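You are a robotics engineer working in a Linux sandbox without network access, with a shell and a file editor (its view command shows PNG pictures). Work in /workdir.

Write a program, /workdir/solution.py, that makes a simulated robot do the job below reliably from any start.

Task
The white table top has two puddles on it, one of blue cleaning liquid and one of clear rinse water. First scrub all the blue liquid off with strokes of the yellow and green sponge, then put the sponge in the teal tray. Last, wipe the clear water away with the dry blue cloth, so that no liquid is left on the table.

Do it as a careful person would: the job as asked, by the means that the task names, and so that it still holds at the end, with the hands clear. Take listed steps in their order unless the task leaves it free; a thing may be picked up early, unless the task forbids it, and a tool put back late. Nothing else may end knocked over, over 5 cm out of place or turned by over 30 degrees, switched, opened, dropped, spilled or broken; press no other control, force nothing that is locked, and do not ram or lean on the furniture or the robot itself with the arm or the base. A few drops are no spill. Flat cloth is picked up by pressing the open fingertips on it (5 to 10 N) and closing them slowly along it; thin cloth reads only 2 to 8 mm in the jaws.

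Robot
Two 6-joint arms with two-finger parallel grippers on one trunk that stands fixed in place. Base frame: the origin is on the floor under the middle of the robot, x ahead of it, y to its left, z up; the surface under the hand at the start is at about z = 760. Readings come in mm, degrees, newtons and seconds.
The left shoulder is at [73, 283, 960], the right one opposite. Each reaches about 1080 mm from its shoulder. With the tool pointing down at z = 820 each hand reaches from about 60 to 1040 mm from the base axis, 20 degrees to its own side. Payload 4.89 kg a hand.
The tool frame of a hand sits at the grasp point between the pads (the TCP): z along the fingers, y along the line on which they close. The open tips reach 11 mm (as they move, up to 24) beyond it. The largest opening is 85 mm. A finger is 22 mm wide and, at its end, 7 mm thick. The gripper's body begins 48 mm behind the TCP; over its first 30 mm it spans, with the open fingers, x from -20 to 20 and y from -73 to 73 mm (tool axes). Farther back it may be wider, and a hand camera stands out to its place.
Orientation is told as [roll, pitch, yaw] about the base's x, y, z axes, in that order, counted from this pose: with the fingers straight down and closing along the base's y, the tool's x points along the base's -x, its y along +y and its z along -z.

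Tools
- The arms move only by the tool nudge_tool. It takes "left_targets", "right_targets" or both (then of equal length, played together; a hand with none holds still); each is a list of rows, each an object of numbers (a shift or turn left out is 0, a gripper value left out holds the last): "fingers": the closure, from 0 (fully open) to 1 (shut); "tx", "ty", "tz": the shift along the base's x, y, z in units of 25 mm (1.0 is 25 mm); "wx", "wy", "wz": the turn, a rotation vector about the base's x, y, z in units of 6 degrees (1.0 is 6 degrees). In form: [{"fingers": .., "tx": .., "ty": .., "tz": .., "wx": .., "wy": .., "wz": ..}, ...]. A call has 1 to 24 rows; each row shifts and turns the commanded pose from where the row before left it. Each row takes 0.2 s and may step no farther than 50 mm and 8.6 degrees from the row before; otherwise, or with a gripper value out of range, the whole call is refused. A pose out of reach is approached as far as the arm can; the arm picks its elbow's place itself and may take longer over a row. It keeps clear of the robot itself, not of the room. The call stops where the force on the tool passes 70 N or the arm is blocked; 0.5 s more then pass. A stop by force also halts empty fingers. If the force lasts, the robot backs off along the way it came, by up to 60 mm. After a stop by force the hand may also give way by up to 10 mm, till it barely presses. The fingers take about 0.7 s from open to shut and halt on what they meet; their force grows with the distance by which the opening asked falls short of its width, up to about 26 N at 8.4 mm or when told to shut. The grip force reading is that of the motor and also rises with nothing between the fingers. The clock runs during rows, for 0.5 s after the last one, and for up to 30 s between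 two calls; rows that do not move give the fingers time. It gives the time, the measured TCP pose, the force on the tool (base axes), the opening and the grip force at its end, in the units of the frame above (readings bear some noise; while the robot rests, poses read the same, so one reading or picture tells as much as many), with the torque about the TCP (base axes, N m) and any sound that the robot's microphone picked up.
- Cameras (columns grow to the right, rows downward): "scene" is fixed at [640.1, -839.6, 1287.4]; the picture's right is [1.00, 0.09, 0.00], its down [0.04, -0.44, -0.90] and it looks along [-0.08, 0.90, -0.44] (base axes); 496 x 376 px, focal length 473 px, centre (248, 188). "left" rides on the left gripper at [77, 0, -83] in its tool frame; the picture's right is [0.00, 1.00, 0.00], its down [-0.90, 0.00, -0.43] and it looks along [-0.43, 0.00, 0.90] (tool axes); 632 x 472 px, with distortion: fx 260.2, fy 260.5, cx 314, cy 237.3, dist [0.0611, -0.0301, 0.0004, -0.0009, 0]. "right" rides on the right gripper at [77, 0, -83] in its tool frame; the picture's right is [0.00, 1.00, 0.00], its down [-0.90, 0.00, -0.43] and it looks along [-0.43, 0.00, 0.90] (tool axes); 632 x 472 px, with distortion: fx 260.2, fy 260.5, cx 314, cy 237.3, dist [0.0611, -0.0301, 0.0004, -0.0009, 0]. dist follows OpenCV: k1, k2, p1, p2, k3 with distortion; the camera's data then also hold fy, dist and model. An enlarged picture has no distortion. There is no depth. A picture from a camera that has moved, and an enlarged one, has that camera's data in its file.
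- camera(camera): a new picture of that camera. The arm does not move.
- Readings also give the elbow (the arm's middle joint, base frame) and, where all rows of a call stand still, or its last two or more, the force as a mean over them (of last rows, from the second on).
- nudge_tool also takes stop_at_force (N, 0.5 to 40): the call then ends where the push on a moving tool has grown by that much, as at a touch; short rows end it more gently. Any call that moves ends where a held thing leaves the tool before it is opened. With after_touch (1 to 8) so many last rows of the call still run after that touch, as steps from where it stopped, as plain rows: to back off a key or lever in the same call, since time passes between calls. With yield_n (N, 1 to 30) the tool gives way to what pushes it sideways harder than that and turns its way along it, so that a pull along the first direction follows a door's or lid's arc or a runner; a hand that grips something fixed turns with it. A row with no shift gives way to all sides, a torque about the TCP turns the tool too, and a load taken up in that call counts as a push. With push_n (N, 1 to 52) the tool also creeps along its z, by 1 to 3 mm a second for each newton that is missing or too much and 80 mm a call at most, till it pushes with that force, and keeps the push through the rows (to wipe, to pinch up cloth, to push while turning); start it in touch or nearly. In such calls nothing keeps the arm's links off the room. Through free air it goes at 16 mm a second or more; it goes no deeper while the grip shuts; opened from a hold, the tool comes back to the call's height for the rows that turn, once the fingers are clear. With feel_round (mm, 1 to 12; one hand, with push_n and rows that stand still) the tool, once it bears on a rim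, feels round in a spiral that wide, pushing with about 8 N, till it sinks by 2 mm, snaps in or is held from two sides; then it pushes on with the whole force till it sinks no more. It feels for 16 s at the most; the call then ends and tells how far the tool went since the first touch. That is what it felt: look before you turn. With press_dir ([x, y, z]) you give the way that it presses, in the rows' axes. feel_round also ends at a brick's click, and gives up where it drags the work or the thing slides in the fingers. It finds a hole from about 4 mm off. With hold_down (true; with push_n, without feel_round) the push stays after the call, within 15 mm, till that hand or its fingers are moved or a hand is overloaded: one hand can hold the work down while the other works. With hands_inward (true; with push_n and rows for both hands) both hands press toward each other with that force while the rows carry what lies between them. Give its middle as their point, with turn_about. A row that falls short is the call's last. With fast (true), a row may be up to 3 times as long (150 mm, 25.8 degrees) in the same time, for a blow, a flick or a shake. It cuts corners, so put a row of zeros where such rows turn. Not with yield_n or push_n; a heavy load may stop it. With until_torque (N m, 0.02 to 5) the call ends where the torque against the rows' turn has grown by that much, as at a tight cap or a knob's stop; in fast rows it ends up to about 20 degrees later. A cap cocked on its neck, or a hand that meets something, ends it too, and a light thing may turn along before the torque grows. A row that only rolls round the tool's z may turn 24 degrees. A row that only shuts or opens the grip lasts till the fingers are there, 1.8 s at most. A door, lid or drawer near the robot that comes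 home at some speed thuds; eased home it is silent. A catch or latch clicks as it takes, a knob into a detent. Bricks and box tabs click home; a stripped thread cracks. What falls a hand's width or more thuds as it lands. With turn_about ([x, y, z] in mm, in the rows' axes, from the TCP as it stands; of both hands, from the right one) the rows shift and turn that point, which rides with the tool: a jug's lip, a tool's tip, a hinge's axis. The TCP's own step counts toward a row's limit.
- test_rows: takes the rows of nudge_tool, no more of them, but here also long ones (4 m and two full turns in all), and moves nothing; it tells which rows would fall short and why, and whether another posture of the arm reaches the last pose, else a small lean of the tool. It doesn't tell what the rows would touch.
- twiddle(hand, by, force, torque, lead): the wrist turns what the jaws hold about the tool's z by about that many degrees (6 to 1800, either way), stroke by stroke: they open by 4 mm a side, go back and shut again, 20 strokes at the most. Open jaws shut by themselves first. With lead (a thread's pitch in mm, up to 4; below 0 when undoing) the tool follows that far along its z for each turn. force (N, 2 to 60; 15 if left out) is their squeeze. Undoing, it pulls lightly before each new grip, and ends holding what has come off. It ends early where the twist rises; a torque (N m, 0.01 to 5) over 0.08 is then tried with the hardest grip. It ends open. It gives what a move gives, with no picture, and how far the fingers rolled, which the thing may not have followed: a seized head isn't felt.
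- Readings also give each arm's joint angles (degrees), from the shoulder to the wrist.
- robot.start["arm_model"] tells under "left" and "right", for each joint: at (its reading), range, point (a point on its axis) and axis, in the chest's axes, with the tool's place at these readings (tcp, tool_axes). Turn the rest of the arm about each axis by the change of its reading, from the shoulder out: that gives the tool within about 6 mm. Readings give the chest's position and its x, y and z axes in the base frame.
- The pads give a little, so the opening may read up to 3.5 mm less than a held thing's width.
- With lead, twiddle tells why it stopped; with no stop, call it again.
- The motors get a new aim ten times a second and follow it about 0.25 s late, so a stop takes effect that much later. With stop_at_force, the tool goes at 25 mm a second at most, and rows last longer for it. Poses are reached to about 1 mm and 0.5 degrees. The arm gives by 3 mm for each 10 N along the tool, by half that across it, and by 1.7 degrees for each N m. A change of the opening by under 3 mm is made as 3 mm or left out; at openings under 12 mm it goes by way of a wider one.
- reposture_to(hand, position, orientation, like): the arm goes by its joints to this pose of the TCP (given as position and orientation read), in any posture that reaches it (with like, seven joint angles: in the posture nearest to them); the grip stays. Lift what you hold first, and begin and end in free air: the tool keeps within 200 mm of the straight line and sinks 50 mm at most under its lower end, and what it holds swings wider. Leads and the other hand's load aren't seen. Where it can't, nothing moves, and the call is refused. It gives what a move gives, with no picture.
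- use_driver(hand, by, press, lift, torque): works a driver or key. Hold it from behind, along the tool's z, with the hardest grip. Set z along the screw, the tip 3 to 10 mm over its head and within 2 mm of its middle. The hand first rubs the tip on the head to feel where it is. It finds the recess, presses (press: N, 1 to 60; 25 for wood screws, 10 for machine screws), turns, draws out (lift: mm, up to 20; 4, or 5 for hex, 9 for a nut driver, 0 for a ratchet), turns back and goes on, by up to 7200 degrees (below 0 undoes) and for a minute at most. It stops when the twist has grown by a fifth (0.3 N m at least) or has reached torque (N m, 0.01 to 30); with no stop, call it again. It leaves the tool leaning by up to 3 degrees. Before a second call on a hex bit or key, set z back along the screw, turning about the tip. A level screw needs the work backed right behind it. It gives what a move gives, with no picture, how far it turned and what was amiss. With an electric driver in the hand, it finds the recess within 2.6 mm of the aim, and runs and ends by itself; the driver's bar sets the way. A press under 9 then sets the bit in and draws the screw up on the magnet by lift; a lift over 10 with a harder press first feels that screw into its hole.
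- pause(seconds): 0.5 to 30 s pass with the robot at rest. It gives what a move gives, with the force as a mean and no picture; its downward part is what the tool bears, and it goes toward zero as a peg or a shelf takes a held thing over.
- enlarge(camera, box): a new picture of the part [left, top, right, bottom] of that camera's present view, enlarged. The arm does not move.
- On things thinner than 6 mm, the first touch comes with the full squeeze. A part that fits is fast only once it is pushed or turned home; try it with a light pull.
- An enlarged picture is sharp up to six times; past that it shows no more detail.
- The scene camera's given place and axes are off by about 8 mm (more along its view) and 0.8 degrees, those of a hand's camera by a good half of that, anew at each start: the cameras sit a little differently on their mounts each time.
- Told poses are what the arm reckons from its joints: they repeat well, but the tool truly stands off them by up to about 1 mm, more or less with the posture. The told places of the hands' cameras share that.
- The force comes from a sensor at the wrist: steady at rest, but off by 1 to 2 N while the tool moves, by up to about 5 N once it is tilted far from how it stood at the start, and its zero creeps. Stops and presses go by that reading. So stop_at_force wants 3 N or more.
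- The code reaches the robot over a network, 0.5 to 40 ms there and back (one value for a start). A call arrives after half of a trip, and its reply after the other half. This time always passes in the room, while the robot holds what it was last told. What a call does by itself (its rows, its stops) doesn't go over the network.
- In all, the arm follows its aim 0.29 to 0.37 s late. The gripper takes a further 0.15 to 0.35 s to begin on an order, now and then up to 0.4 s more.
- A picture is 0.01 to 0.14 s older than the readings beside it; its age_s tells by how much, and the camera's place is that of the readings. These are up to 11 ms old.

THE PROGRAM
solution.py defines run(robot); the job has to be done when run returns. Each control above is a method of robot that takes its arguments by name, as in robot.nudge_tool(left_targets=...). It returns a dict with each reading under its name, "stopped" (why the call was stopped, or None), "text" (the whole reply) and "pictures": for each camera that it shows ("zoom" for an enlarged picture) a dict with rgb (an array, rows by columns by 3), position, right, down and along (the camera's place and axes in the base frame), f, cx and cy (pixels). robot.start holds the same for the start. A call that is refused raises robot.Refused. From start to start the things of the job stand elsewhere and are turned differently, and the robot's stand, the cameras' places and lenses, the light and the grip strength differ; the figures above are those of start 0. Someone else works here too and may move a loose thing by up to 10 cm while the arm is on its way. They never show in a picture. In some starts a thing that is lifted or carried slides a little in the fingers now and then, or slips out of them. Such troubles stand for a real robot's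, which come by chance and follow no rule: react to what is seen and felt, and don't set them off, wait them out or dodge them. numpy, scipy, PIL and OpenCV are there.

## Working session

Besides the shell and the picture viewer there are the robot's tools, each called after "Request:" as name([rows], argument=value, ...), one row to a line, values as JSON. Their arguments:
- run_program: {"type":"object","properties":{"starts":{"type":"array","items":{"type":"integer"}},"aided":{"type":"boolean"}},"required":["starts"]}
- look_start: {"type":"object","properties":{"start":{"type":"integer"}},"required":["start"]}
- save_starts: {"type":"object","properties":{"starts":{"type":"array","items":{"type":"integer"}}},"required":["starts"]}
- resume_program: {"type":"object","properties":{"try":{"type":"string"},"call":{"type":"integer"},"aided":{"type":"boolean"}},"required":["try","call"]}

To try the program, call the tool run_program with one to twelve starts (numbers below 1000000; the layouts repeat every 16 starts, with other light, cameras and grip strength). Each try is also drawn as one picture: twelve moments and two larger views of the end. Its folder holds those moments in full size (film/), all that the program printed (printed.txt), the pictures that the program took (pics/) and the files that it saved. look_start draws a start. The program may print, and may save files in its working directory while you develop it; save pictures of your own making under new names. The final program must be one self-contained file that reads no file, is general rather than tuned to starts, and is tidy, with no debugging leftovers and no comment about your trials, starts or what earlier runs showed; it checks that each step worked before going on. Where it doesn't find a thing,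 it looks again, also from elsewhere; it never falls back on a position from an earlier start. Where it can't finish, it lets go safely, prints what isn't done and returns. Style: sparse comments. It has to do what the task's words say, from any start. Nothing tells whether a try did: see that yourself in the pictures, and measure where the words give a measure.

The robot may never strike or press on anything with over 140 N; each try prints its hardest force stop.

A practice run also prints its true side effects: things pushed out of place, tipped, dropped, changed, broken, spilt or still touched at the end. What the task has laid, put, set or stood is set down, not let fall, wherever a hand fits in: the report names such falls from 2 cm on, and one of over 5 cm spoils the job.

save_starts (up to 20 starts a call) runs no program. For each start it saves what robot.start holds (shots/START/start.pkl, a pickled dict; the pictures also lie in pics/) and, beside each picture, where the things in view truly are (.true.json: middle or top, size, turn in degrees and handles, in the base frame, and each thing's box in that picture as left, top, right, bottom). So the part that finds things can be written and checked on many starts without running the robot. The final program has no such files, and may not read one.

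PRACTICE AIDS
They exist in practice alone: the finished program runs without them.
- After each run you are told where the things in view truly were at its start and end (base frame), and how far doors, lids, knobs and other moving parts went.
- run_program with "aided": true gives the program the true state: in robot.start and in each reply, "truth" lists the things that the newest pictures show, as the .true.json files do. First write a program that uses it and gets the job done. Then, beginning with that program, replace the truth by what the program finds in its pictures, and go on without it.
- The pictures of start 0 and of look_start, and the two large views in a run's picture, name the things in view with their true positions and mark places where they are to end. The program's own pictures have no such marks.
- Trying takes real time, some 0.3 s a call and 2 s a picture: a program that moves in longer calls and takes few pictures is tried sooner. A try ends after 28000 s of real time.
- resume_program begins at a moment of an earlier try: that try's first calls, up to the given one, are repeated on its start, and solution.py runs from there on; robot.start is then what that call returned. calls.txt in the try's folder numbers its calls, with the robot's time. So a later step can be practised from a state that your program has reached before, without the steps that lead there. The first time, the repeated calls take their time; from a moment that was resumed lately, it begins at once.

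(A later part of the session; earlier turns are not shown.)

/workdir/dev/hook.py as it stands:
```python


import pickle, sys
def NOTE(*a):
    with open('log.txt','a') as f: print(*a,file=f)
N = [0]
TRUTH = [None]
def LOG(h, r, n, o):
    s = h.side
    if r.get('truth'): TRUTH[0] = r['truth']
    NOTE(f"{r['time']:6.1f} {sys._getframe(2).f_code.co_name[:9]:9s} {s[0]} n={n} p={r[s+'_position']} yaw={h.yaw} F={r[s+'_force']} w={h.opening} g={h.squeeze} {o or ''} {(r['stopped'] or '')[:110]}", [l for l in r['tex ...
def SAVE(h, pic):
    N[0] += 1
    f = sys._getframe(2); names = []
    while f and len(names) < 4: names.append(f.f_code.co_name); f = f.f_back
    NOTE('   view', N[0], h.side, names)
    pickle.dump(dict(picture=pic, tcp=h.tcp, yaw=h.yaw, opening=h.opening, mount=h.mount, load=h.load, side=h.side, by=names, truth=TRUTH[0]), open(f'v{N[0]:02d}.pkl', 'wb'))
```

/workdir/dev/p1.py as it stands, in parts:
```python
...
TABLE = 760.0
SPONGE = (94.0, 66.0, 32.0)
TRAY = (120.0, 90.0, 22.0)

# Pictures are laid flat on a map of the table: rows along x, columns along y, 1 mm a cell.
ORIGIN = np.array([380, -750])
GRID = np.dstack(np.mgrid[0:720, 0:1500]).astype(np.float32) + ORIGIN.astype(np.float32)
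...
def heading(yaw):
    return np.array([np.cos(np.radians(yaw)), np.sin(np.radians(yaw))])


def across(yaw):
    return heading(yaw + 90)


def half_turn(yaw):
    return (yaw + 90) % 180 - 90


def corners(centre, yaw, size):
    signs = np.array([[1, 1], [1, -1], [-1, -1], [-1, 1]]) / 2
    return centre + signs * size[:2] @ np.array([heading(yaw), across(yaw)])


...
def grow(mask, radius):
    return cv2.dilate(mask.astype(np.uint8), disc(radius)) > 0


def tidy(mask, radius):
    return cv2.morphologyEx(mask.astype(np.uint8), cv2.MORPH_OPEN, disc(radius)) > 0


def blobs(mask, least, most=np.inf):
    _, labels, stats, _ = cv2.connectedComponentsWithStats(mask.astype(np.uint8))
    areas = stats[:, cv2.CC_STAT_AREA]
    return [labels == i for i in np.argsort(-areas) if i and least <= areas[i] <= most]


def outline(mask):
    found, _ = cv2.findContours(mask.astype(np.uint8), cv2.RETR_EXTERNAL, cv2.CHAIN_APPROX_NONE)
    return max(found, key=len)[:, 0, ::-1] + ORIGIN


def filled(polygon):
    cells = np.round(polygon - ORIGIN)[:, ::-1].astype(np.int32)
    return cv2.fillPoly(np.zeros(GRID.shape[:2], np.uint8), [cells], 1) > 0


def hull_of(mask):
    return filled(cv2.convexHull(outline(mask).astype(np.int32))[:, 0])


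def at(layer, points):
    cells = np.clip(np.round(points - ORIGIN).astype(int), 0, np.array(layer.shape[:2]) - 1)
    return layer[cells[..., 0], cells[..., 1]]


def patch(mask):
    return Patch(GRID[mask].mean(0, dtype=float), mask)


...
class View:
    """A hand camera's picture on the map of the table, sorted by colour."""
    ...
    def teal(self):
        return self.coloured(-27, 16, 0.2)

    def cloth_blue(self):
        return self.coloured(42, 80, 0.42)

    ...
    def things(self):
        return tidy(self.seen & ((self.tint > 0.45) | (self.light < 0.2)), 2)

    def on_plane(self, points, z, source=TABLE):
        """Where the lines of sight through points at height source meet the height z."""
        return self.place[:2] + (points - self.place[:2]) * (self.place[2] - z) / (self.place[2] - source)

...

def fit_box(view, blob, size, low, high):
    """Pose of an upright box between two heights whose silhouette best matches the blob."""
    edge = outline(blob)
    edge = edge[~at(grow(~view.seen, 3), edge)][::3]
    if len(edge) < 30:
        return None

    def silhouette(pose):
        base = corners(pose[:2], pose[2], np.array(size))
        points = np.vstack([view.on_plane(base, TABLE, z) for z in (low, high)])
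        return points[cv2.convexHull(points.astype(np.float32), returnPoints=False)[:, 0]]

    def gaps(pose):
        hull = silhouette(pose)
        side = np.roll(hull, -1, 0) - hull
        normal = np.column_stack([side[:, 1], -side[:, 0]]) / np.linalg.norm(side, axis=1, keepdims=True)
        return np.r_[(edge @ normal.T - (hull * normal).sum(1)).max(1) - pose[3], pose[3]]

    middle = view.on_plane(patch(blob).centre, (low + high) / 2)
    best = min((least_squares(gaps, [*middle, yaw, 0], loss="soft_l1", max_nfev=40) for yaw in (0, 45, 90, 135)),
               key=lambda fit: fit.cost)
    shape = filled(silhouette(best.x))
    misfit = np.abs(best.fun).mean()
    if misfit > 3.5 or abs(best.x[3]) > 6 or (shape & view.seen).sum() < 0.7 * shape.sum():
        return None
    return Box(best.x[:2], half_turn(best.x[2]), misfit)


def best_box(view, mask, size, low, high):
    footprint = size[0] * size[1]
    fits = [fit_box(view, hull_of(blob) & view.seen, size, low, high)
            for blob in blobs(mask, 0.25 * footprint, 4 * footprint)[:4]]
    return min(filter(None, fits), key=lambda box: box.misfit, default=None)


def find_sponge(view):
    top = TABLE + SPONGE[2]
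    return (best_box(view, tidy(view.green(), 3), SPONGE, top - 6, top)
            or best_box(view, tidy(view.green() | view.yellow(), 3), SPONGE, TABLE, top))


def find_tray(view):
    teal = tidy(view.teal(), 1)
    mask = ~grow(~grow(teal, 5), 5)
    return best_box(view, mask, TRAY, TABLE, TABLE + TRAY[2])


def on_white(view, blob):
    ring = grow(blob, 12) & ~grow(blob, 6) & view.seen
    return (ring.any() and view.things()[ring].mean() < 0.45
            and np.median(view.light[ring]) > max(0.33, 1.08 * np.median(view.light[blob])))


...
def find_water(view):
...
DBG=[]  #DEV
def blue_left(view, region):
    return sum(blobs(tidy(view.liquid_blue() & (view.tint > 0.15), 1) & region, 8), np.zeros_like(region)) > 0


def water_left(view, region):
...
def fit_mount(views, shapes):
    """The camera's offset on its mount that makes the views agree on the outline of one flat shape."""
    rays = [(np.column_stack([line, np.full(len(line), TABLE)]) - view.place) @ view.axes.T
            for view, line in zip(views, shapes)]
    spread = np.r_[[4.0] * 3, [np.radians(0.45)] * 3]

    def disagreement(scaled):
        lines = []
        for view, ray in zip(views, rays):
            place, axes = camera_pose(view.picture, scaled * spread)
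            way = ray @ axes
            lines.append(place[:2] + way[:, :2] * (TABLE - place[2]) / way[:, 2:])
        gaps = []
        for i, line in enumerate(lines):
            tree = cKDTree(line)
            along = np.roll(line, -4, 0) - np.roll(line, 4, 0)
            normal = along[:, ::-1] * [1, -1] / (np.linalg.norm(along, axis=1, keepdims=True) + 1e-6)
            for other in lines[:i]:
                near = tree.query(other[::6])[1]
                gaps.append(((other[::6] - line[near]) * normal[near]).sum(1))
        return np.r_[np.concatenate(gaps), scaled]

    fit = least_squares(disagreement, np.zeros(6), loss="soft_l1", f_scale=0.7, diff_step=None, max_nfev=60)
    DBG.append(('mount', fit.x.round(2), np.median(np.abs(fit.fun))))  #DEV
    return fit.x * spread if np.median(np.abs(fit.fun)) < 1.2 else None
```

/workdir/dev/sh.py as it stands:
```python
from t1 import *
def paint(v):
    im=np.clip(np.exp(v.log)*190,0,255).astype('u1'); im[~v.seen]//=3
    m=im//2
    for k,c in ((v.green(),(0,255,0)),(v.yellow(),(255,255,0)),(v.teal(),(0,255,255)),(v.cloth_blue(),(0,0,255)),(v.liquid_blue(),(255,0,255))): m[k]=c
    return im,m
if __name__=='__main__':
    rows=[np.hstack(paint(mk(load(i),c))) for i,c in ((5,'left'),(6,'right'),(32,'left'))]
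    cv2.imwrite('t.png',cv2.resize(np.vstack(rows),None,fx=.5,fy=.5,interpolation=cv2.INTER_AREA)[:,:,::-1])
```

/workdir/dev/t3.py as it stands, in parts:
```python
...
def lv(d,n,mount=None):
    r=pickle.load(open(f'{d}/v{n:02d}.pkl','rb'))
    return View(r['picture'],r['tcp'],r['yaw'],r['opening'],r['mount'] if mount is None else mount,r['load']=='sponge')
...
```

```bash
cd /workdir/dev; cat > g1.py <<'EOF'
from t3 import *
from sh import paint
rows=[]
for i in (5,16,6):
    d=f'../runs/008_start{i}'
    a,_=paint(lv(d,1)); b,_=paint(lv(d,8))
    im=np.hstack([a[:,:780],b[:,780:]])
    im=np.ascontiguousarray(im[::-1,::-1])
    for x in range(400,1100,100): cv2.putText(im,str(x),(2,719-(x-380)),0,.5,(255,0,0),1)
    for y in range(-700,750,100): cv2.putText(im,str(y),(1499-(y+750),715),0,.5,(255,0,0),1)
    rows.append(im)
cv2.imwrite('t.png',np.vstack(rows)[:,:,::-1])
EOF
python3 g1.py; cat ../runs/003_start0/printed.txt | cut -c1-220 | head -60
```

```text
look       t=2.5 p=[740.1, -349.6, 940.8] o=[0.1, 0.0, -0.1] F=[0.0, -0.4, -0.1] T=[0.06, 0.0, 0.0] w=85.1 g=0.0 stop=None pics=[]
over2      t=4.5 p=[653.9, -188.3, 849.7] o=[-0.4, -0.1, -27.0] F=[0.1, -0.3, -0.1] T=[0.06, 0.03, 0.0] w=85.1 g=0.1 stop=None pics=[]
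down       t=5.9 p=[654.2, -189.4, 794.4] o=[0.1, 0.2, -26.9] F=[0.0, -0.3, 0.1] T=[0.03, 0.03, 0.02] w=85.1 g=0.0 stop=None pics=[]
f          t=7.6 p=[654.6, -189.3, 796.0] o=[0.2, 0.1, -26.9] F=[-0.4, -0.7, 4.0] T=[0.08, -0.01, 0.01] w=48.3 g=5.7 stop=None pics=[]
lift       t=8.9 p=[653.3, -189.4, 848.4] o=[0.2, 0.2, -27.0] F=[-0.4, -0.3, -0.2] T=[0.03, -0.05, -0.04] w=48.1 g=4.5 stop=None pics=[]
to puddle  t=10.8 p=[599.5, -395.6, 814.6] o=[0.5, -0.3, -0.3] F=[-0.1, 0.1, -0.2] T=[-0.02, 0.01, -0.01] w=48.1 g=4.8 stop=None pics=[]
touch      t=13.0 p=[599.9, -394.6, 797.8] o=[0.3, -0.2, -0.3] F=[-0.3, -0.1, 2.5] T=[-0.01, 0.0, -0.03] w=48.3 g=5.8 stop=stopped in row 9 (right hand): the force on the tool changed by as much as was asked; the command
stroke     t=18.5 p=[611.3, -394.3, 793.4] o=[0.3, -0.5, -0.3] F=[3.0, -0.1, 5.7] T=[0.03, -0.02, 0.0] w=48.8 g=6.7 stop=None pics=[]
stroke     t=24.0 p=[661.7, -351.9, 793.2] o=[0.3, -0.6, -0.3] F=[2.6, 0.0, 5.4] T=[0.03, -0.1, 0.01] w=48.8 g=6.4 stop=None pics=[]
stroke     t=29.4 p=[710.7, -309.8, 793.2] o=[0.3, -0.4, -0.4] F=[1.5, 0.3, 6.3] T=[0.0, -0.01, 0.0] w=48.8 g=5.9 stop=None pics=[]
stroke     t=32.3 p=[601.2, -309.2, 792.5] o=[0.3, -0.5, -0.3] F=[3.4, -0.4, 5.9] T=[0.04, 0.0, 0.0] w=48.8 g=7.0 stop=None pics=[]
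up         t=33.2 p=[599.3, -309.5, 830.0] o=[0.3, -0.3, -0.3] F=[0.0, 0.1, -0.4] T=[-0.01, 0.04, -0.02] w=48.1 g=4.6 stop=None pics=[]
look       t=34.9 p=[739.5, -349.7, 939.9] o=[-0.2, 0.3, 0.2] F=[-0.1, 0.2, -0.2] T=[-0.06, -0.01, -0.01] w=48.1 g=4.1 stop=None pics=[]
to puddle  t=36.8 p=[600.4, -395.3, 815.1] o=[0.0, -0.2, 0.1] F=[0.4, 0.0, -0.2] T=[0.03, 0.11, 0.02] w=48.1 g=4.7 stop=None pics=[]
touch      t=39.0 p=[600.8, -395.4, 798.4] o=[0.0, 0.0, 0.2] F=[-0.2, 0.2, 1.9] T=[-0.01, 0.01, 0.01] w=48.3 g=5.3 stop=stopped in row 8 (right hand): the force on the tool changed by as much as was asked; the commanded 
stroke     t=44.5 p=[600.6, -395.8, 793.8] o=[0.0, -0.3, 0.2] F=[3.0, 0.3, 5.2] T=[0.0, 0.03, 0.01] w=48.8 g=6.8 stop=None pics=[]
stroke     t=50.0 p=[651.2, -352.1, 792.8] o=[0.0, -0.3, 0.1] F=[3.4, -0.2, 5.9] T=[0.03, -0.01, 0.0] w=48.8 g=6.6 stop=None pics=[]
stroke     t=55.5 p=[700.7, -310.1, 793.3] o=[0.0, -0.3, 0.2] F=[3.3, -0.3, 5.6] T=[0.04, 0.02, 0.01] w=48.8 g=6.3 stop=None pics=[]
stroke     t=58.1 p=[601.0, -310.4, 793.0] o=[0.0, -0.4, 0.1] F=[3.5, -0.1, 5.7] T=[0.02, -0.01, 0.0] w=48.8 g=6.1 stop=None pics=[]
up         t=59.0 p=[598.9, -310.7, 830.2] o=[0.0, -0.1, 0.2] F=[0.1, 0.2, -0.3] T=[-0.02, 0.06, -0.01] w=48.1 g=5.1 stop=None pics=[]
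look       t=60.7 p=[740.2, -349.8, 940.1] o=[0.0, 0.0, -0.3] F=[-0.1, 0.3, -0.1] T=[-0.05, -0.01, -0.01] w=48.1 g=4.4 stop=None pics=[]
tray       t=146.3 p=[706.9, 158.7, 939.4] o=[-0.1, 0.2, 84.1] F=[-0.3, 0.3, -0.2] T=[-0.02, -0.03, 0.02] w=48.1 g=3.9 stop=None pics=[]
```

View /workdir/dev/t.png

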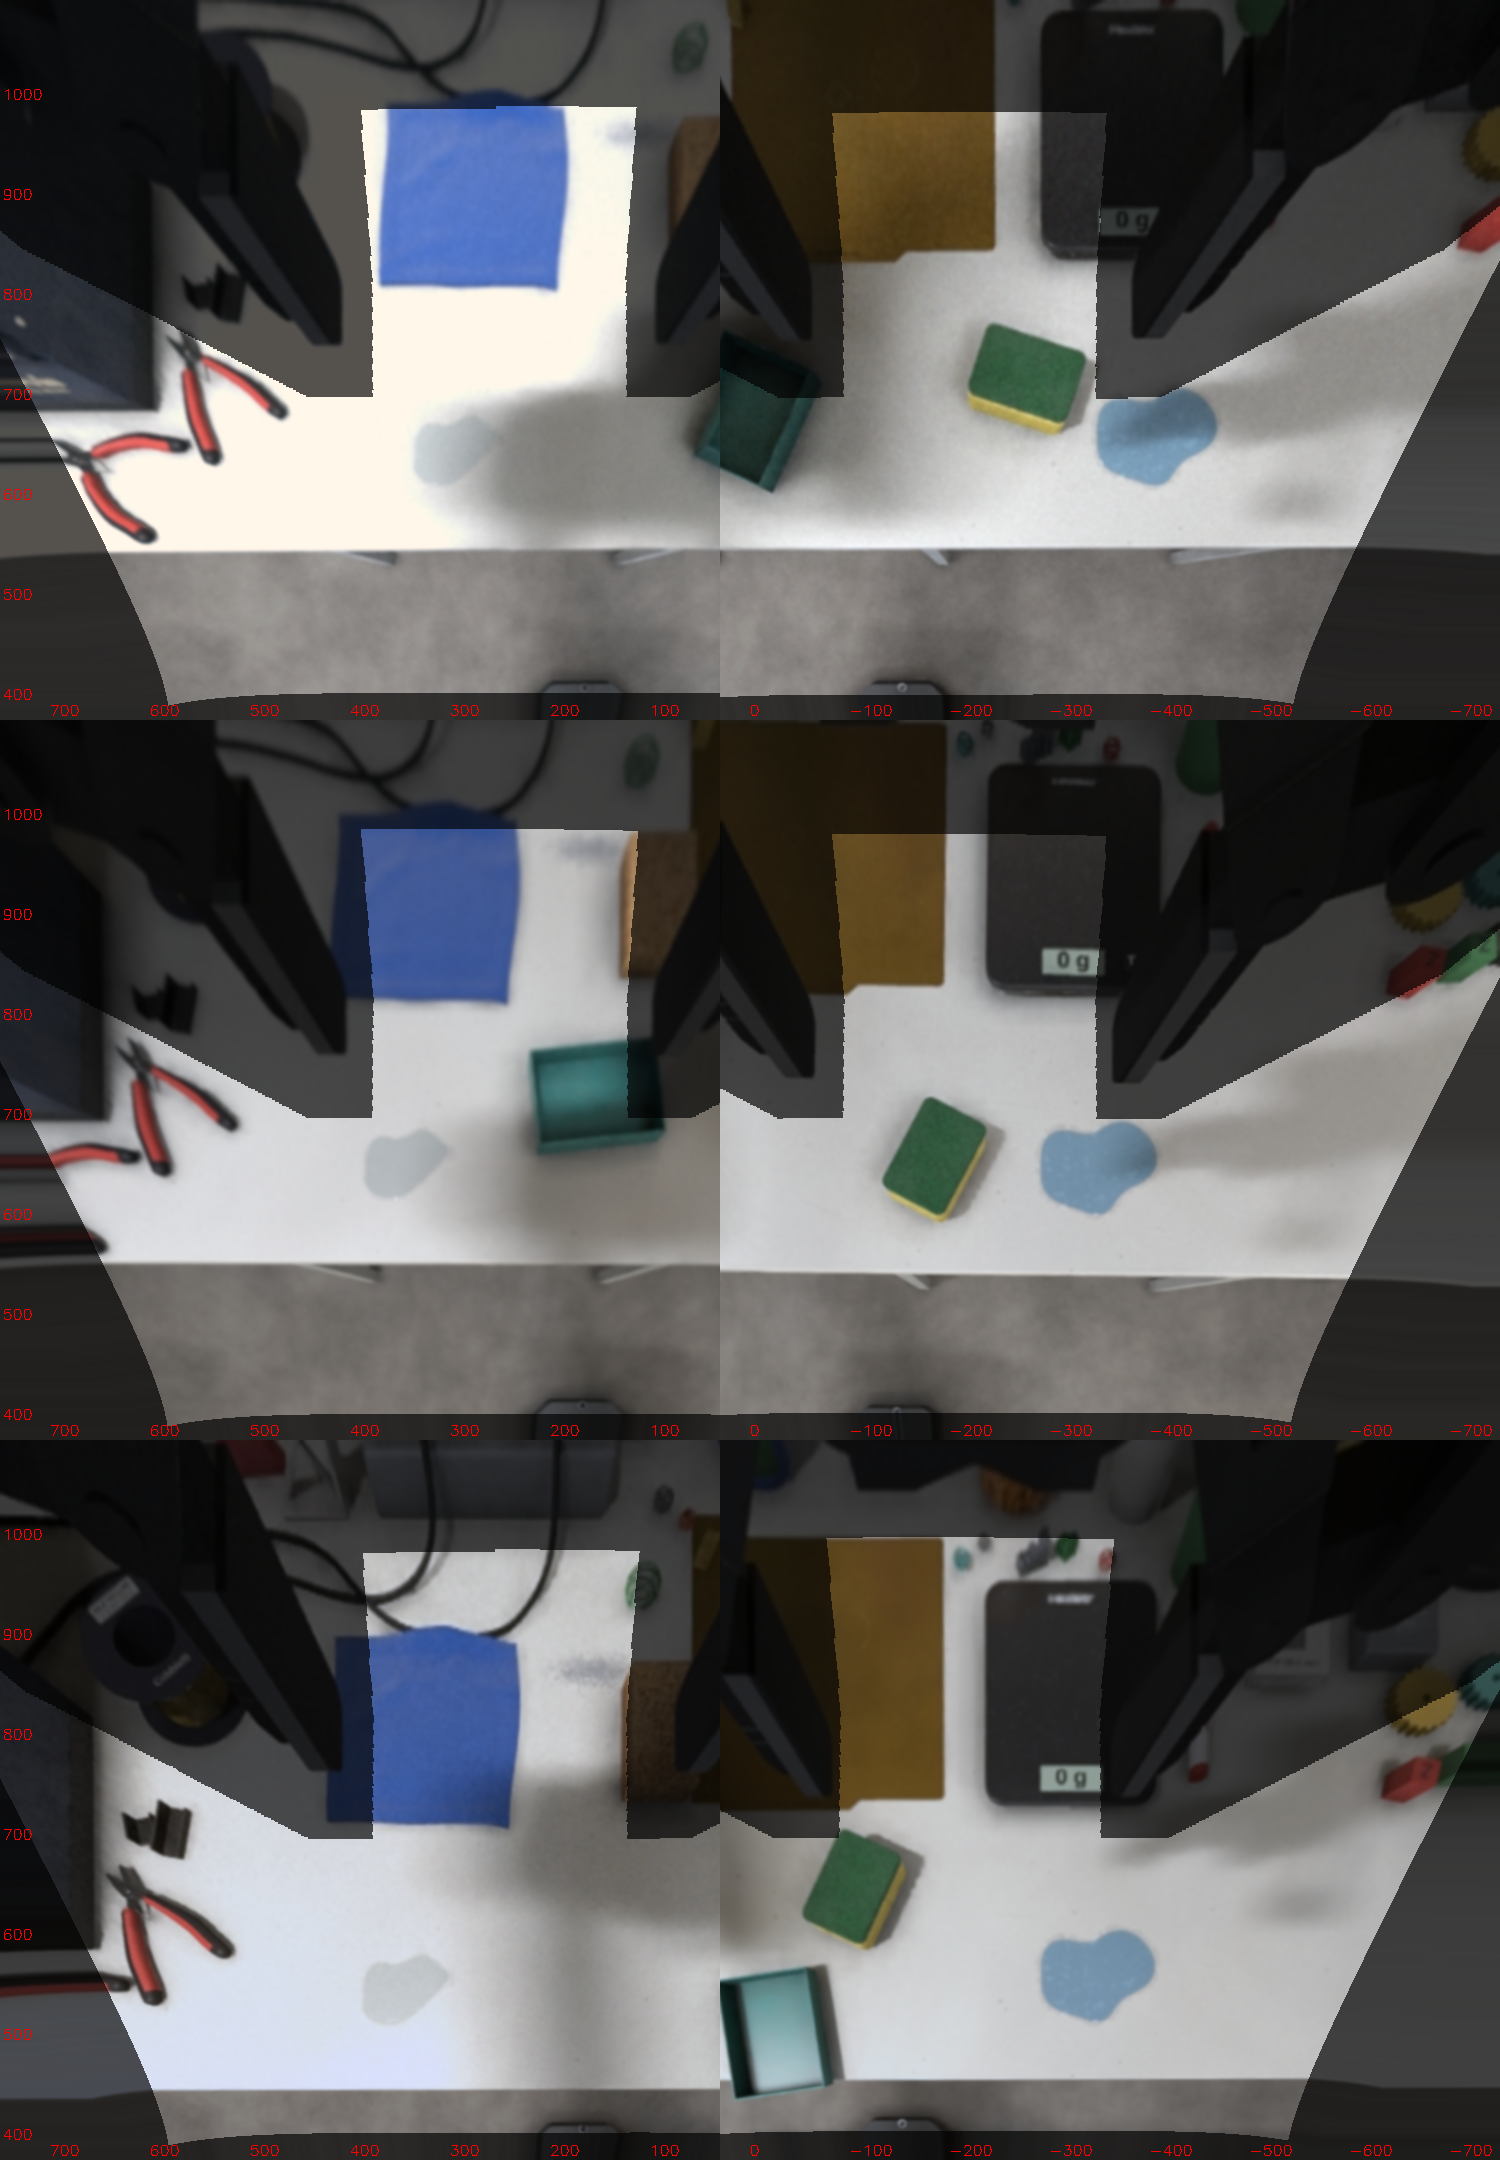

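```bash
cd /workdir/dev; python3 --version; python3 - <<'EOF'
import re
s=open('p1.py').read()
s=s.replace("def fit_box(view, blob, size, low, high):","def fit_box(view, blob, size, low, high, share):")
s=s.replace("""    if misfit > 3.5 or abs(best.x[3]) > 6 or (shape & view.seen).sum() < 0.7 * shape.sum():
        return None
""","""    shown = (shape & view.seen).sum()
    DBG.append(('box', best.x.round(1), round(misfit, 2), round(shown / shape.sum(), 2), round(blob.sum() / max(shown, 1), 2)))  #DEV
    if misfit > 3.5 or abs(best.x[3]) > 6 or shown < share * shape.sum() or blob.sum() < 0.7 * shown:
        return None
""")
s=s.replace("""def best_box(view, mask, size, low, high):
    footprint = size[0] * size[1]
    fits = [fit_box(view, hull_of(blob) & view.seen, size, low, high)
            for blob in blobs(mask, 0.25 * footprint, 4 * footprint)[:4]]""","""def best_box(view, mask, size, low, high, share=0.7):
    footprint = size[0] * size[1]
    fits = [fit_box(view, hull_of(blob) & view.seen, size, low, high, share)
            for blob in blobs(mask, 0.3 * share * footprint, 4 * footprint)[:4]]""")
s=s.replace("def find_tray(view):","def find_tray(view, share=0.7):")
s=s.replace("return best_box(view, mask, TRAY, TABLE, TABLE + TRAY[2])","return best_box(view, mask, TRAY, TABLE, TABLE + TRAY[2], share)")
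s=s.replace(", diff_step=None","")
s=s.replace("""        return tidy(self.seen & ((self.tint > 0.45) | (self.light < 0.2)), 2)""","""        return tidy(self.seen & ((self.tint > 0.45) | (self.light < 0.2)) | self.teal(), 2)""")
open('p1.py','w').write(s)
EOF
cat > p2.py <<'EOF'


class Unfinished(Exception):
    """A step could not be done."""


class Lost(Exception):
    """The sponge or the cloth is no longer held well."""


class Hand:
    STATIONS = [(580, 230), (500, 330), (620, 60), (680, 330), (490, 100), (740, 180), (600, -80)]

    def __init__(self, robot, side):
        self.robot, self.side = robot, side
        self.outward = 1 if side == "left" else -1
        self.mount = np.zeros(6)
        self.load = None
        self.read(robot.start)

    def read(self, reply):
        self.tcp = np.array(reply[self.side + "_position"], float)
        self.angles = reply[self.side + "_orientation"]
        self.yaw = self.angles[2]
        self.opening = reply[self.side + "_width"]
        self.squeeze = reply[self.side + "_finger_force"]

    def nudge(self, rows, **options):
        for first in range(0, len(rows), 24):
            reply = self.robot.nudge_tool(**{self.side + "_targets": rows[first:first + 24]}, **options)
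            self.read(reply)
            LOG(self, reply, len(rows), options)  #DEV
            if self.load and not self.holds(self.load):
                raise Lost
            if reply["stopped"]:
                return reply["stopped"]
        return None

    def holds(self, load):
        return self.squeeze > 1.5 if load == "sponge" else self.opening > 1.5

    def rows(self, points, step, yaw=None):
        """Rows through the points; the turn to an upright tool at yaw is spread over the longest leg."""
        legs = np.diff([self.tcp, *points], axis=0)
        turn = np.zeros(3)
        if yaw is not None:
            lean = Rotation.from_euler("z", self.yaw, degrees=True) * Rotation.from_euler(
                "xyz", self.angles, degrees=True).inv()
            turn = lean.as_rotvec(degrees=True) + [0, 0, yaw - self.yaw]
        rows, widest = [], np.linalg.norm(legs[:, :2], axis=1).argmax()
        for i, leg in enumerate(legs):
            spin = turn * (i == widest)
            count = int(np.ceil(max(np.linalg.norm(leg) / step, np.linalg.norm(spin) / 8)))
            values = np.r_[leg / 25, spin / 6] / max(count, 1)
            rows += [dict(zip(("tx", "ty", "tz", "wx", "wy", "wz"), values.tolist()))] * count
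        return rows

    def go(self, xy, z, yaw=0.0):
        """Rise first and sink last, unless the whole way is well above the table."""
        goal = np.r_[xy, z]
        for _ in range(3):
            top = max(z, self.tcp[2])
            way = [goal] if min(z, self.tcp[2]) > TABLE + 120 else [np.r_[self.tcp[:2], top], np.r_[xy, top], goal]
            self.nudge(self.rows(way, 22 if self.load else 40, yaw) + [{}])
            if np.linalg.norm(self.tcp - goal) < 8 and abs(self.yaw - yaw) < 4:
                return
        raise Unfinished(f"the {self.side} hand cannot get to {goal.round()}")

    def rise(self, z):
        if z > self.tcp[2]:
            self.nudge(self.rows([np.r_[self.tcp[:2], z]], 12 if self.load else 25))

    def lower(self, z):
        """Sink to z or until something is touched; tells whether it was."""
        return bool(self.nudge(self.rows([np.r_[self.tcp[:2], z]], 4), stop_at_force=4))

    def stroke(self, points, push):
        for xy in points:
            if self.nudge(self.rows([np.r_[xy, self.tcp[2]]], 12), push_n=push):
                raise Lost

    def set_opening(self, width, rows=1, **options):
        closures = np.linspace(1 - self.opening / 85, 1 - width / 85, rows + 1)[1:].clip(0, 1)
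        self.nudge([{"fingers": closure} for closure in closures.tolist()] + [{}, {}], **options)

    def let_go(self):
        """Set down whatever is held where the hand is, and leave it."""
        if self.load and self.holds(self.load):
            self.load = None
            self.lower(TABLE + 20)
        self.load = None
        self.set_opening(70, 4)
        self.rise(TABLE + 100)
        self.set_opening(85)

    def nearest_yaw(self, yaw):
        """Of the two ways to line up with a box, the one that turns the wrist least."""
        return min((y for y in (yaw - 180, yaw, yaw + 180) if abs(y) <= 110), key=lambda y: abs(y - self.yaw))

    def view(self, picture):
        SAVE(self, picture)  #DEV
        return View(picture, self.tcp, self.yaw, self.opening, self.mount, self.load == "sponge")

    def look(self):
        return self.view(self.robot.camera(camera=self.side)["pictures"][self.side])

    def look_at(self, xy, height, yaw=0.0):
        """Bring xy to the middle of the part of the picture that the hand leaves free."""
        ahead = 77 - (0 if self.load else 0.18) * (height + 83)
        self.go(xy + ahead * heading(yaw), TABLE + height, yaw)
        return self.look()

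    def tour(self, near=None):
        """Views from several sides of near, then of this hand's part of the table."""
        if near is not None:
            for height, yaw in ((170, 0), (260, 0), (240, 45), (240, -45)):
                yield self.look_at(near, height, yaw)
        for x, y in self.STATIONS:
            self.go([x, y * self.outward], TABLE + 260)
            yield self.look()

    def locate(self, find, near):
        for view in self.tour(near):
            found = find(view)
            if found:
                return found
        raise Unfinished(f"nothing turned up in {find.__name__}")

    def park(self):
        self.go([470, 400 * self.outward], TABLE + 290)
EOF
cat > p3.py <<'EOF'


def matches(box, centre, yaw, distance, angle):
    return bool(box) and np.linalg.norm(box.centre - centre) < distance and abs(half_turn(box.yaw - yaw)) < angle


def lanes(mask, blocked, tool, pitch, lead):
    """Ends of strokes along y over the mask, which run out past it by lead where the tool has room."""
    cells = GRID[mask].astype(float)
    (near, right), (far, left) = cells.min(0), cells.max(0)
    tight = cv2.dilate(blocked.astype(np.uint8), np.ones(tool, np.uint8)) > 0
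    inset = min(pitch, far - near) / 2
    strokes = []
    for x in np.linspace(near + inset, far - inset, int(np.ceil((far - near + 1) / pitch))):
        ends = []
        for edge, way in ((right, -1), (left, 1)):
            run = np.column_stack([np.full(lead + 10, x), edge + way * np.arange(-10, lead)])
            ends.append(run[max((np.cumsum(at(tight, run)) == 0).sum() - 1, 0)])
        strokes.append(ends)
    return strokes


def zigzag(strokes, start):
    """One path through the strokes that begins at the end nearest to start."""
    path = []
    for ends in strokes:
        path += sorted(ends, key=lambda end: abs(end[1] - (path[-1] if path else start)[1]))
    return path


class Job:
    def __init__(self, robot):
        self.hands = [Hand(robot, side) for side in ("right", "left")]
        self.hand = None
        self.views = [hand.view(robot.start["pictures"][hand.side]) for hand in self.hands]
        self.sponge = self.tray = self.cloth = None
        self.undone = ["scrub off the blue liquid", "put the sponge in the tray", "wipe away the water"]

    def use(self, hand):
        if hand is not self.hand:
            for other in self.hands:
                if other is not hand:
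                    other.park()
        self.hand = hand
        return hand

    def hand_for(self, xy):
        return self.use(self.hands[int(xy[1] > 0)])

    def search(self, find):
        """A first, rough place of a thing anywhere on the table."""
        for view in self.views:
            found = find(view)
            if found:
                return found
        for hand in sorted(self.hands, key=lambda hand: hand is not self.hand):
            for view in self.use(hand).tour():
                self.views.insert(0, view)
                found = find(view)
                if found:
                    return found
        raise Unfinished(f"nothing turned up in {find.__name__}")

    def measure_puddle(self, near):
        """Views of the blue puddle from several sides give its outline and the camera's true mount."""
        hand = self.hand_for(near)
        near = hand.locate(find_blue, near).centre
        views = [hand.look_at(near, height, yaw) for height, yaw in ((130, 0), (230, 50), (260, 0), (190, -60))]
        whole = [(view, outline(puddle.mask).astype(float)) for view, puddle in zip(views, map(find_blue, views))
                 if puddle and view.whole(puddle.mask)]
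        if len(whole) > 2:
            hand.mount = fit_mount(*zip(*whole))
        views = [View(view.picture, view.tcp, view.yaw, 85, hand.mount) for view in views]
        self.views = views + self.views
        masks = [puddle.mask for puddle in map(find_blue, views) if puddle]
        if not masks:
            raise Unfinished("the blue puddle cannot be made out")
        return np.any(masks, 0), views[2].things()

    def take_sponge(self):
        hand = self.hand
        for _ in range(6):
            self.sponge = sponge = hand.locate(find_sponge, self.sponge.centre)
            hand.go(sponge.centre, TABLE + 75, hand.nearest_yaw(sponge.yaw))
            sponge = find_sponge(hand.look())
            if not matches(sponge, hand.tcp[:2], hand.yaw, 20, 15):
                continue
            hand.go(sponge.centre, TABLE + 62, hand.nearest_yaw(sponge.yaw))
            hand.lower(TABLE + GRIP)
            if hand.tcp[2] < TABLE + GRIP + 12 and matches(find_sponge(hand.look()), hand.tcp[:2], hand.yaw, 12, 15):
                hand.set_opening(46)
                if hand.holds("sponge"):
                    hand.load = "sponge"
                    return hand.rise(TABLE + CARRY)
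            hand.let_go()
        raise Unfinished("the sponge cannot be gripped")

    def with_sponge(self, step, *arguments):
        """Do a step with the sponge in the hand, taking it up anew whenever it gets away."""
        for _ in range(6):
            try:
                if not self.hand.load:
                    self.take_sponge()
                return step(*arguments)
            except Lost:
                NOTE('LOST')  #DEV
                self.sponge = self.sponge._replace(centre=self.hand.tcp[:2])
                self.hand.let_go()
        raise Unfinished("the sponge keeps slipping")

    def scrub(self, wet, blocked):
        hand = self.hand
        path = []
        for lead in (45, 70):
            strokes = lanes(wet, blocked, (100, 76), 35, lead)
            path += zigzag(strokes[::-1] if path else strokes, path[-1] if path else hand.tcp)
        hand.go(path[0], TABLE + CARRY)
        hand.go(path[0], TABLE + GRIP + 22)
        if not hand.lower(TABLE + GRIP - 6) or hand.tcp[2] > TABLE + GRIP + 14:
            raise Lost
        hand.look()  #DEV
        hand.stroke(path[1:], 6)
        hand.look()  #DEV
        hand.rise(TABLE + CARRY)

    def inspect_blue(self, region):
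        cells = GRID[region].astype(float)
        (near, right), (far, left) = cells.min(0), cells.max(0)
        left_over = np.zeros_like(region)
        for x in np.linspace(near + 40, far - 40, 3):
            left_over |= blue_left(self.hand.look_at(np.array([x, (left + right) / 2]), CARRY + 4), region)
        return left_over

    def clean_blue(self):
        wet, things = self.measure_puddle(self.search(find_blue).centre)
        hand = self.hand
        self.tray = self.search(find_tray)
        self.sponge = self.search(find_sponge)
        self.tray = self.use(hand).locate(find_tray, self.tray.centre)
        blocked = things & ~grow(filled(corners(self.sponge.centre, self.sponge.yaw, SPONGE)), 35) & ~grow(wet, 6)
        region = cv2.dilate(wet.astype(np.uint8), np.ones((80, 260), np.uint8)) > 0
        region &= ~grow(blocked, 12)
        for _ in range(4):
            self.with_sponge(self.scrub, wet, blocked)
            wet = self.with_sponge(self.inspect_blue, region)
            NOTE('blue left', wet.sum())  #DEV
            if not wet.any():
                return True
        return False

    def lower_into_tray(self):
        hand = self.hand
        for _ in range(6):
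            yaw = hand.nearest_yaw(self.tray.yaw)
            hand.go(self.tray.centre + 42 * heading(yaw), TABLE + CARRY + 6, yaw)
            view = hand.look()
            tray = find_tray(view, 0.25)
            NOTE('tray', tray, 'was', self.tray, 'slide', sponge_slide(view))  #DEV
            if not matches(tray, self.tray.centre, self.tray.yaw, 15, 10):
                self.tray = hand.locate(find_tray, (tray or self.tray).centre)
                continue
            slide, yaw = sponge_slide(view), hand.nearest_yaw(tray.yaw)
            hand.go(tray.centre - slide * heading(yaw), TABLE + GRIP + 34, yaw)
            if hand.lower(TABLE + GRIP - 6) and hand.tcp[2] < TABLE + GRIP + 18:
                view = hand.look()
                NOTE('tray low', find_tray(view, 0.1), 'slide', sponge_slide(view))  #DEV
                self.sponge = tray
                hand.load = None
                return hand.let_go()
        raise Unfinished("the sponge does not go into the tray")

    def stow_sponge(self):
        hand = self.hand
        for _ in range(4):
            self.with_sponge(self.lower_into_tray)
            self.sponge = hand.locate(find_sponge, self.sponge.centre)
            self.tray = find_tray(hand.look(), 0.4) or hand.locate(find_tray, self.tray.centre)
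            NOTE('stowed', self.sponge, self.tray)  #DEV
            if matches(self.sponge, self.tray.centre, self.tray.yaw, 15, 18):
                return True
        raise Unfinished("the sponge does not lie in the tray")

    def measure_water(self, hand):
        """Clear water is faint, so two views from different places have to agree on it."""
        seen = []
        for view in self.use(hand).tour():
            water = find_water(view)
            NOTE('water', water and (water.centre, water.mask.sum()), DBG[-1])  #DEV
            if water:
                for other in seen:
                    if np.linalg.norm(other.centre - water.centre) < 25:
                        return water.mask | other.mask, view.things()
                seen.append(water)
        raise Unfinished("no water is to be seen")

    def take_cloth(self):
        hand = self.hand
        for _ in range(6):
            self.cloth = hand.locate(find_cloth, self.cloth.centre)
            hand.set_opening(64)
            hand.go(self.cloth.centre, TABLE + 45)
            under = filled(corners(hand.tcp[:2], 0, (50, 50)))
            view = hand.look()
            NOTE('cloth', self.cloth.centre, self.cloth.mask.sum(), view.cloth_blue()[under & view.seen].mean())  #DEV
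            if view.cloth_blue()[under & view.seen].mean() > 0.9 and hand.lower(TABLE + 8):
                hand.nudge([{}] * 3, push_n=7)
                hand.set_opening(0, 14, push_n=7)
                if hand.holds("cloth"):
                    hand.load = "cloth"
                    return hand.rise(TABLE + DRAG)
            hand.let_go()
        raise Unfinished("the cloth cannot be pinched up")

    def with_cloth(self, step, *arguments):
        for _ in range(6):
            try:
                if not self.hand.load:
                    self.take_cloth()
                return step(*arguments)
            except Lost:
                NOTE('LOST')  #DEV
                self.cloth = self.cloth._replace(centre=self.hand.tcp[:2])
                self.hand.let_go()
        raise Unfinished("the cloth keeps slipping")

    def wipe(self, wet, blocked):
        hand = self.hand
        strokes = lanes(wet, blocked, (120, 120), 22, 30)
        path = zigzag(strokes[::-1], hand.tcp)
        path += zigzag(strokes, path[-1])[1:]
        hand.go(path[0], TABLE + DRAG)
        hand.lower(TABLE + 18)
        hand.stroke(path[1:], 5)
        hand.rise(TABLE + DRAG)

    def lay_back(self, home):
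        hand = self.hand
        hand.go(home, TABLE + DRAG)
        hand.lower(TABLE + 18)
        hand.load = None
        hand.set_opening(64, 8, push_n=3)
        hand.let_go()
        self.cloth = self.cloth._replace(centre=home)

    def dry_table(self):
        self.cloth = self.search(find_cloth)
        hand = self.hand_for(self.cloth.centre)
        wet, things = self.measure_water(hand)
        blocked = things & ~grow(self.cloth.mask, 25)
        region = grow(wet, 90)
        middle = patch(wet).centre
        for _ in range(3):
            self.take_cloth()
            home = self.cloth.centre
            self.with_cloth(self.wipe, wet, blocked)
            self.with_cloth(self.lay_back, home)
            hand.look_at(home, 260)  #DEV
            wet = water_left(hand.look_at(middle, 260), region)
            NOTE('water left', wet.sum(), DBG[-1])  #DEV
            hand.look_at(middle, 200, 40)  #DEV
            if not wet.any():
                return True
        return False


def run(robot):
    job = Job(robot)
    try:
        for name, step in zip(list(job.undone), (job.clean_blue, job.stow_sponge, job.dry_table)):
            if step():
                job.undone.remove(name)
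    except (Unfinished, robot.Refused) as trouble:
        print("Stopped:", trouble)
    for hand in job.hands:
        try:
            if hand.load:
                hand.let_go()
            hand.park()
        except (Unfinished, robot.Refused) as trouble:
            print("Stopped:", trouble)
    print("Not done: " + "; ".join(job.undone) if job.undone else "Done.")
EOF
python3 - <<'EOF'
s=open('p1.py').read()
s=s.replace("TRAY = (120.0, 90.0, 22.0)\n","TRAY = (120.0, 90.0, 22.0)\n# Heights of the TCP over the table: gripping the sponge, carrying it, drawing the cloth along.\nGRIP, CARRY, DRAG = 34.0, 78.0, 52.0\n")
s=s.replace("return fit.x * spread if np.median(np.abs(fit.fun)) < 1.2 else None","return fit.x * spread * (np.median(np.abs(fit.fun)) < 1.2)")
s=s.replace("def on_white(view, blob):",'''def sponge_slide(view):
    """How far ahead of the TCP the middle of the held sponge is, by its near lower edge."""
    held = blobs(view.load, 1500)
    if not held:
        return 0.0
    edge = view.on_plane(outline(held[0]), view.tcp[2] - GRIP) - view.tcp[:2]
    ahead = edge[np.abs(edge @ across(view.yaw)) < 20] @ heading(view.yaw)
    return np.percentile(ahead, 20) + SPONGE[0] / 2 if len(ahead) else 0.0


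def on_white(view, blob):''')
s=s.replace("signs * size[:2] @","signs * np.array(size[:2]) @")
open('p1.py','w').write(s)
EOF
cat > build.sh <<'EOF'
cd /workdir/dev
if [ "$1" = final ]; then cat p1.py p2.py p3.py | grep -v '#DEV' > ../solution.py; else cat p1.py p2.py p3.py hook.py > ../solution.py; fi
python3 -m py_compile ../solution.py && wc -l ../solution.py
EOF
sh build.sh
```

```text
Python 3.13.15
783 ../solution.py
```

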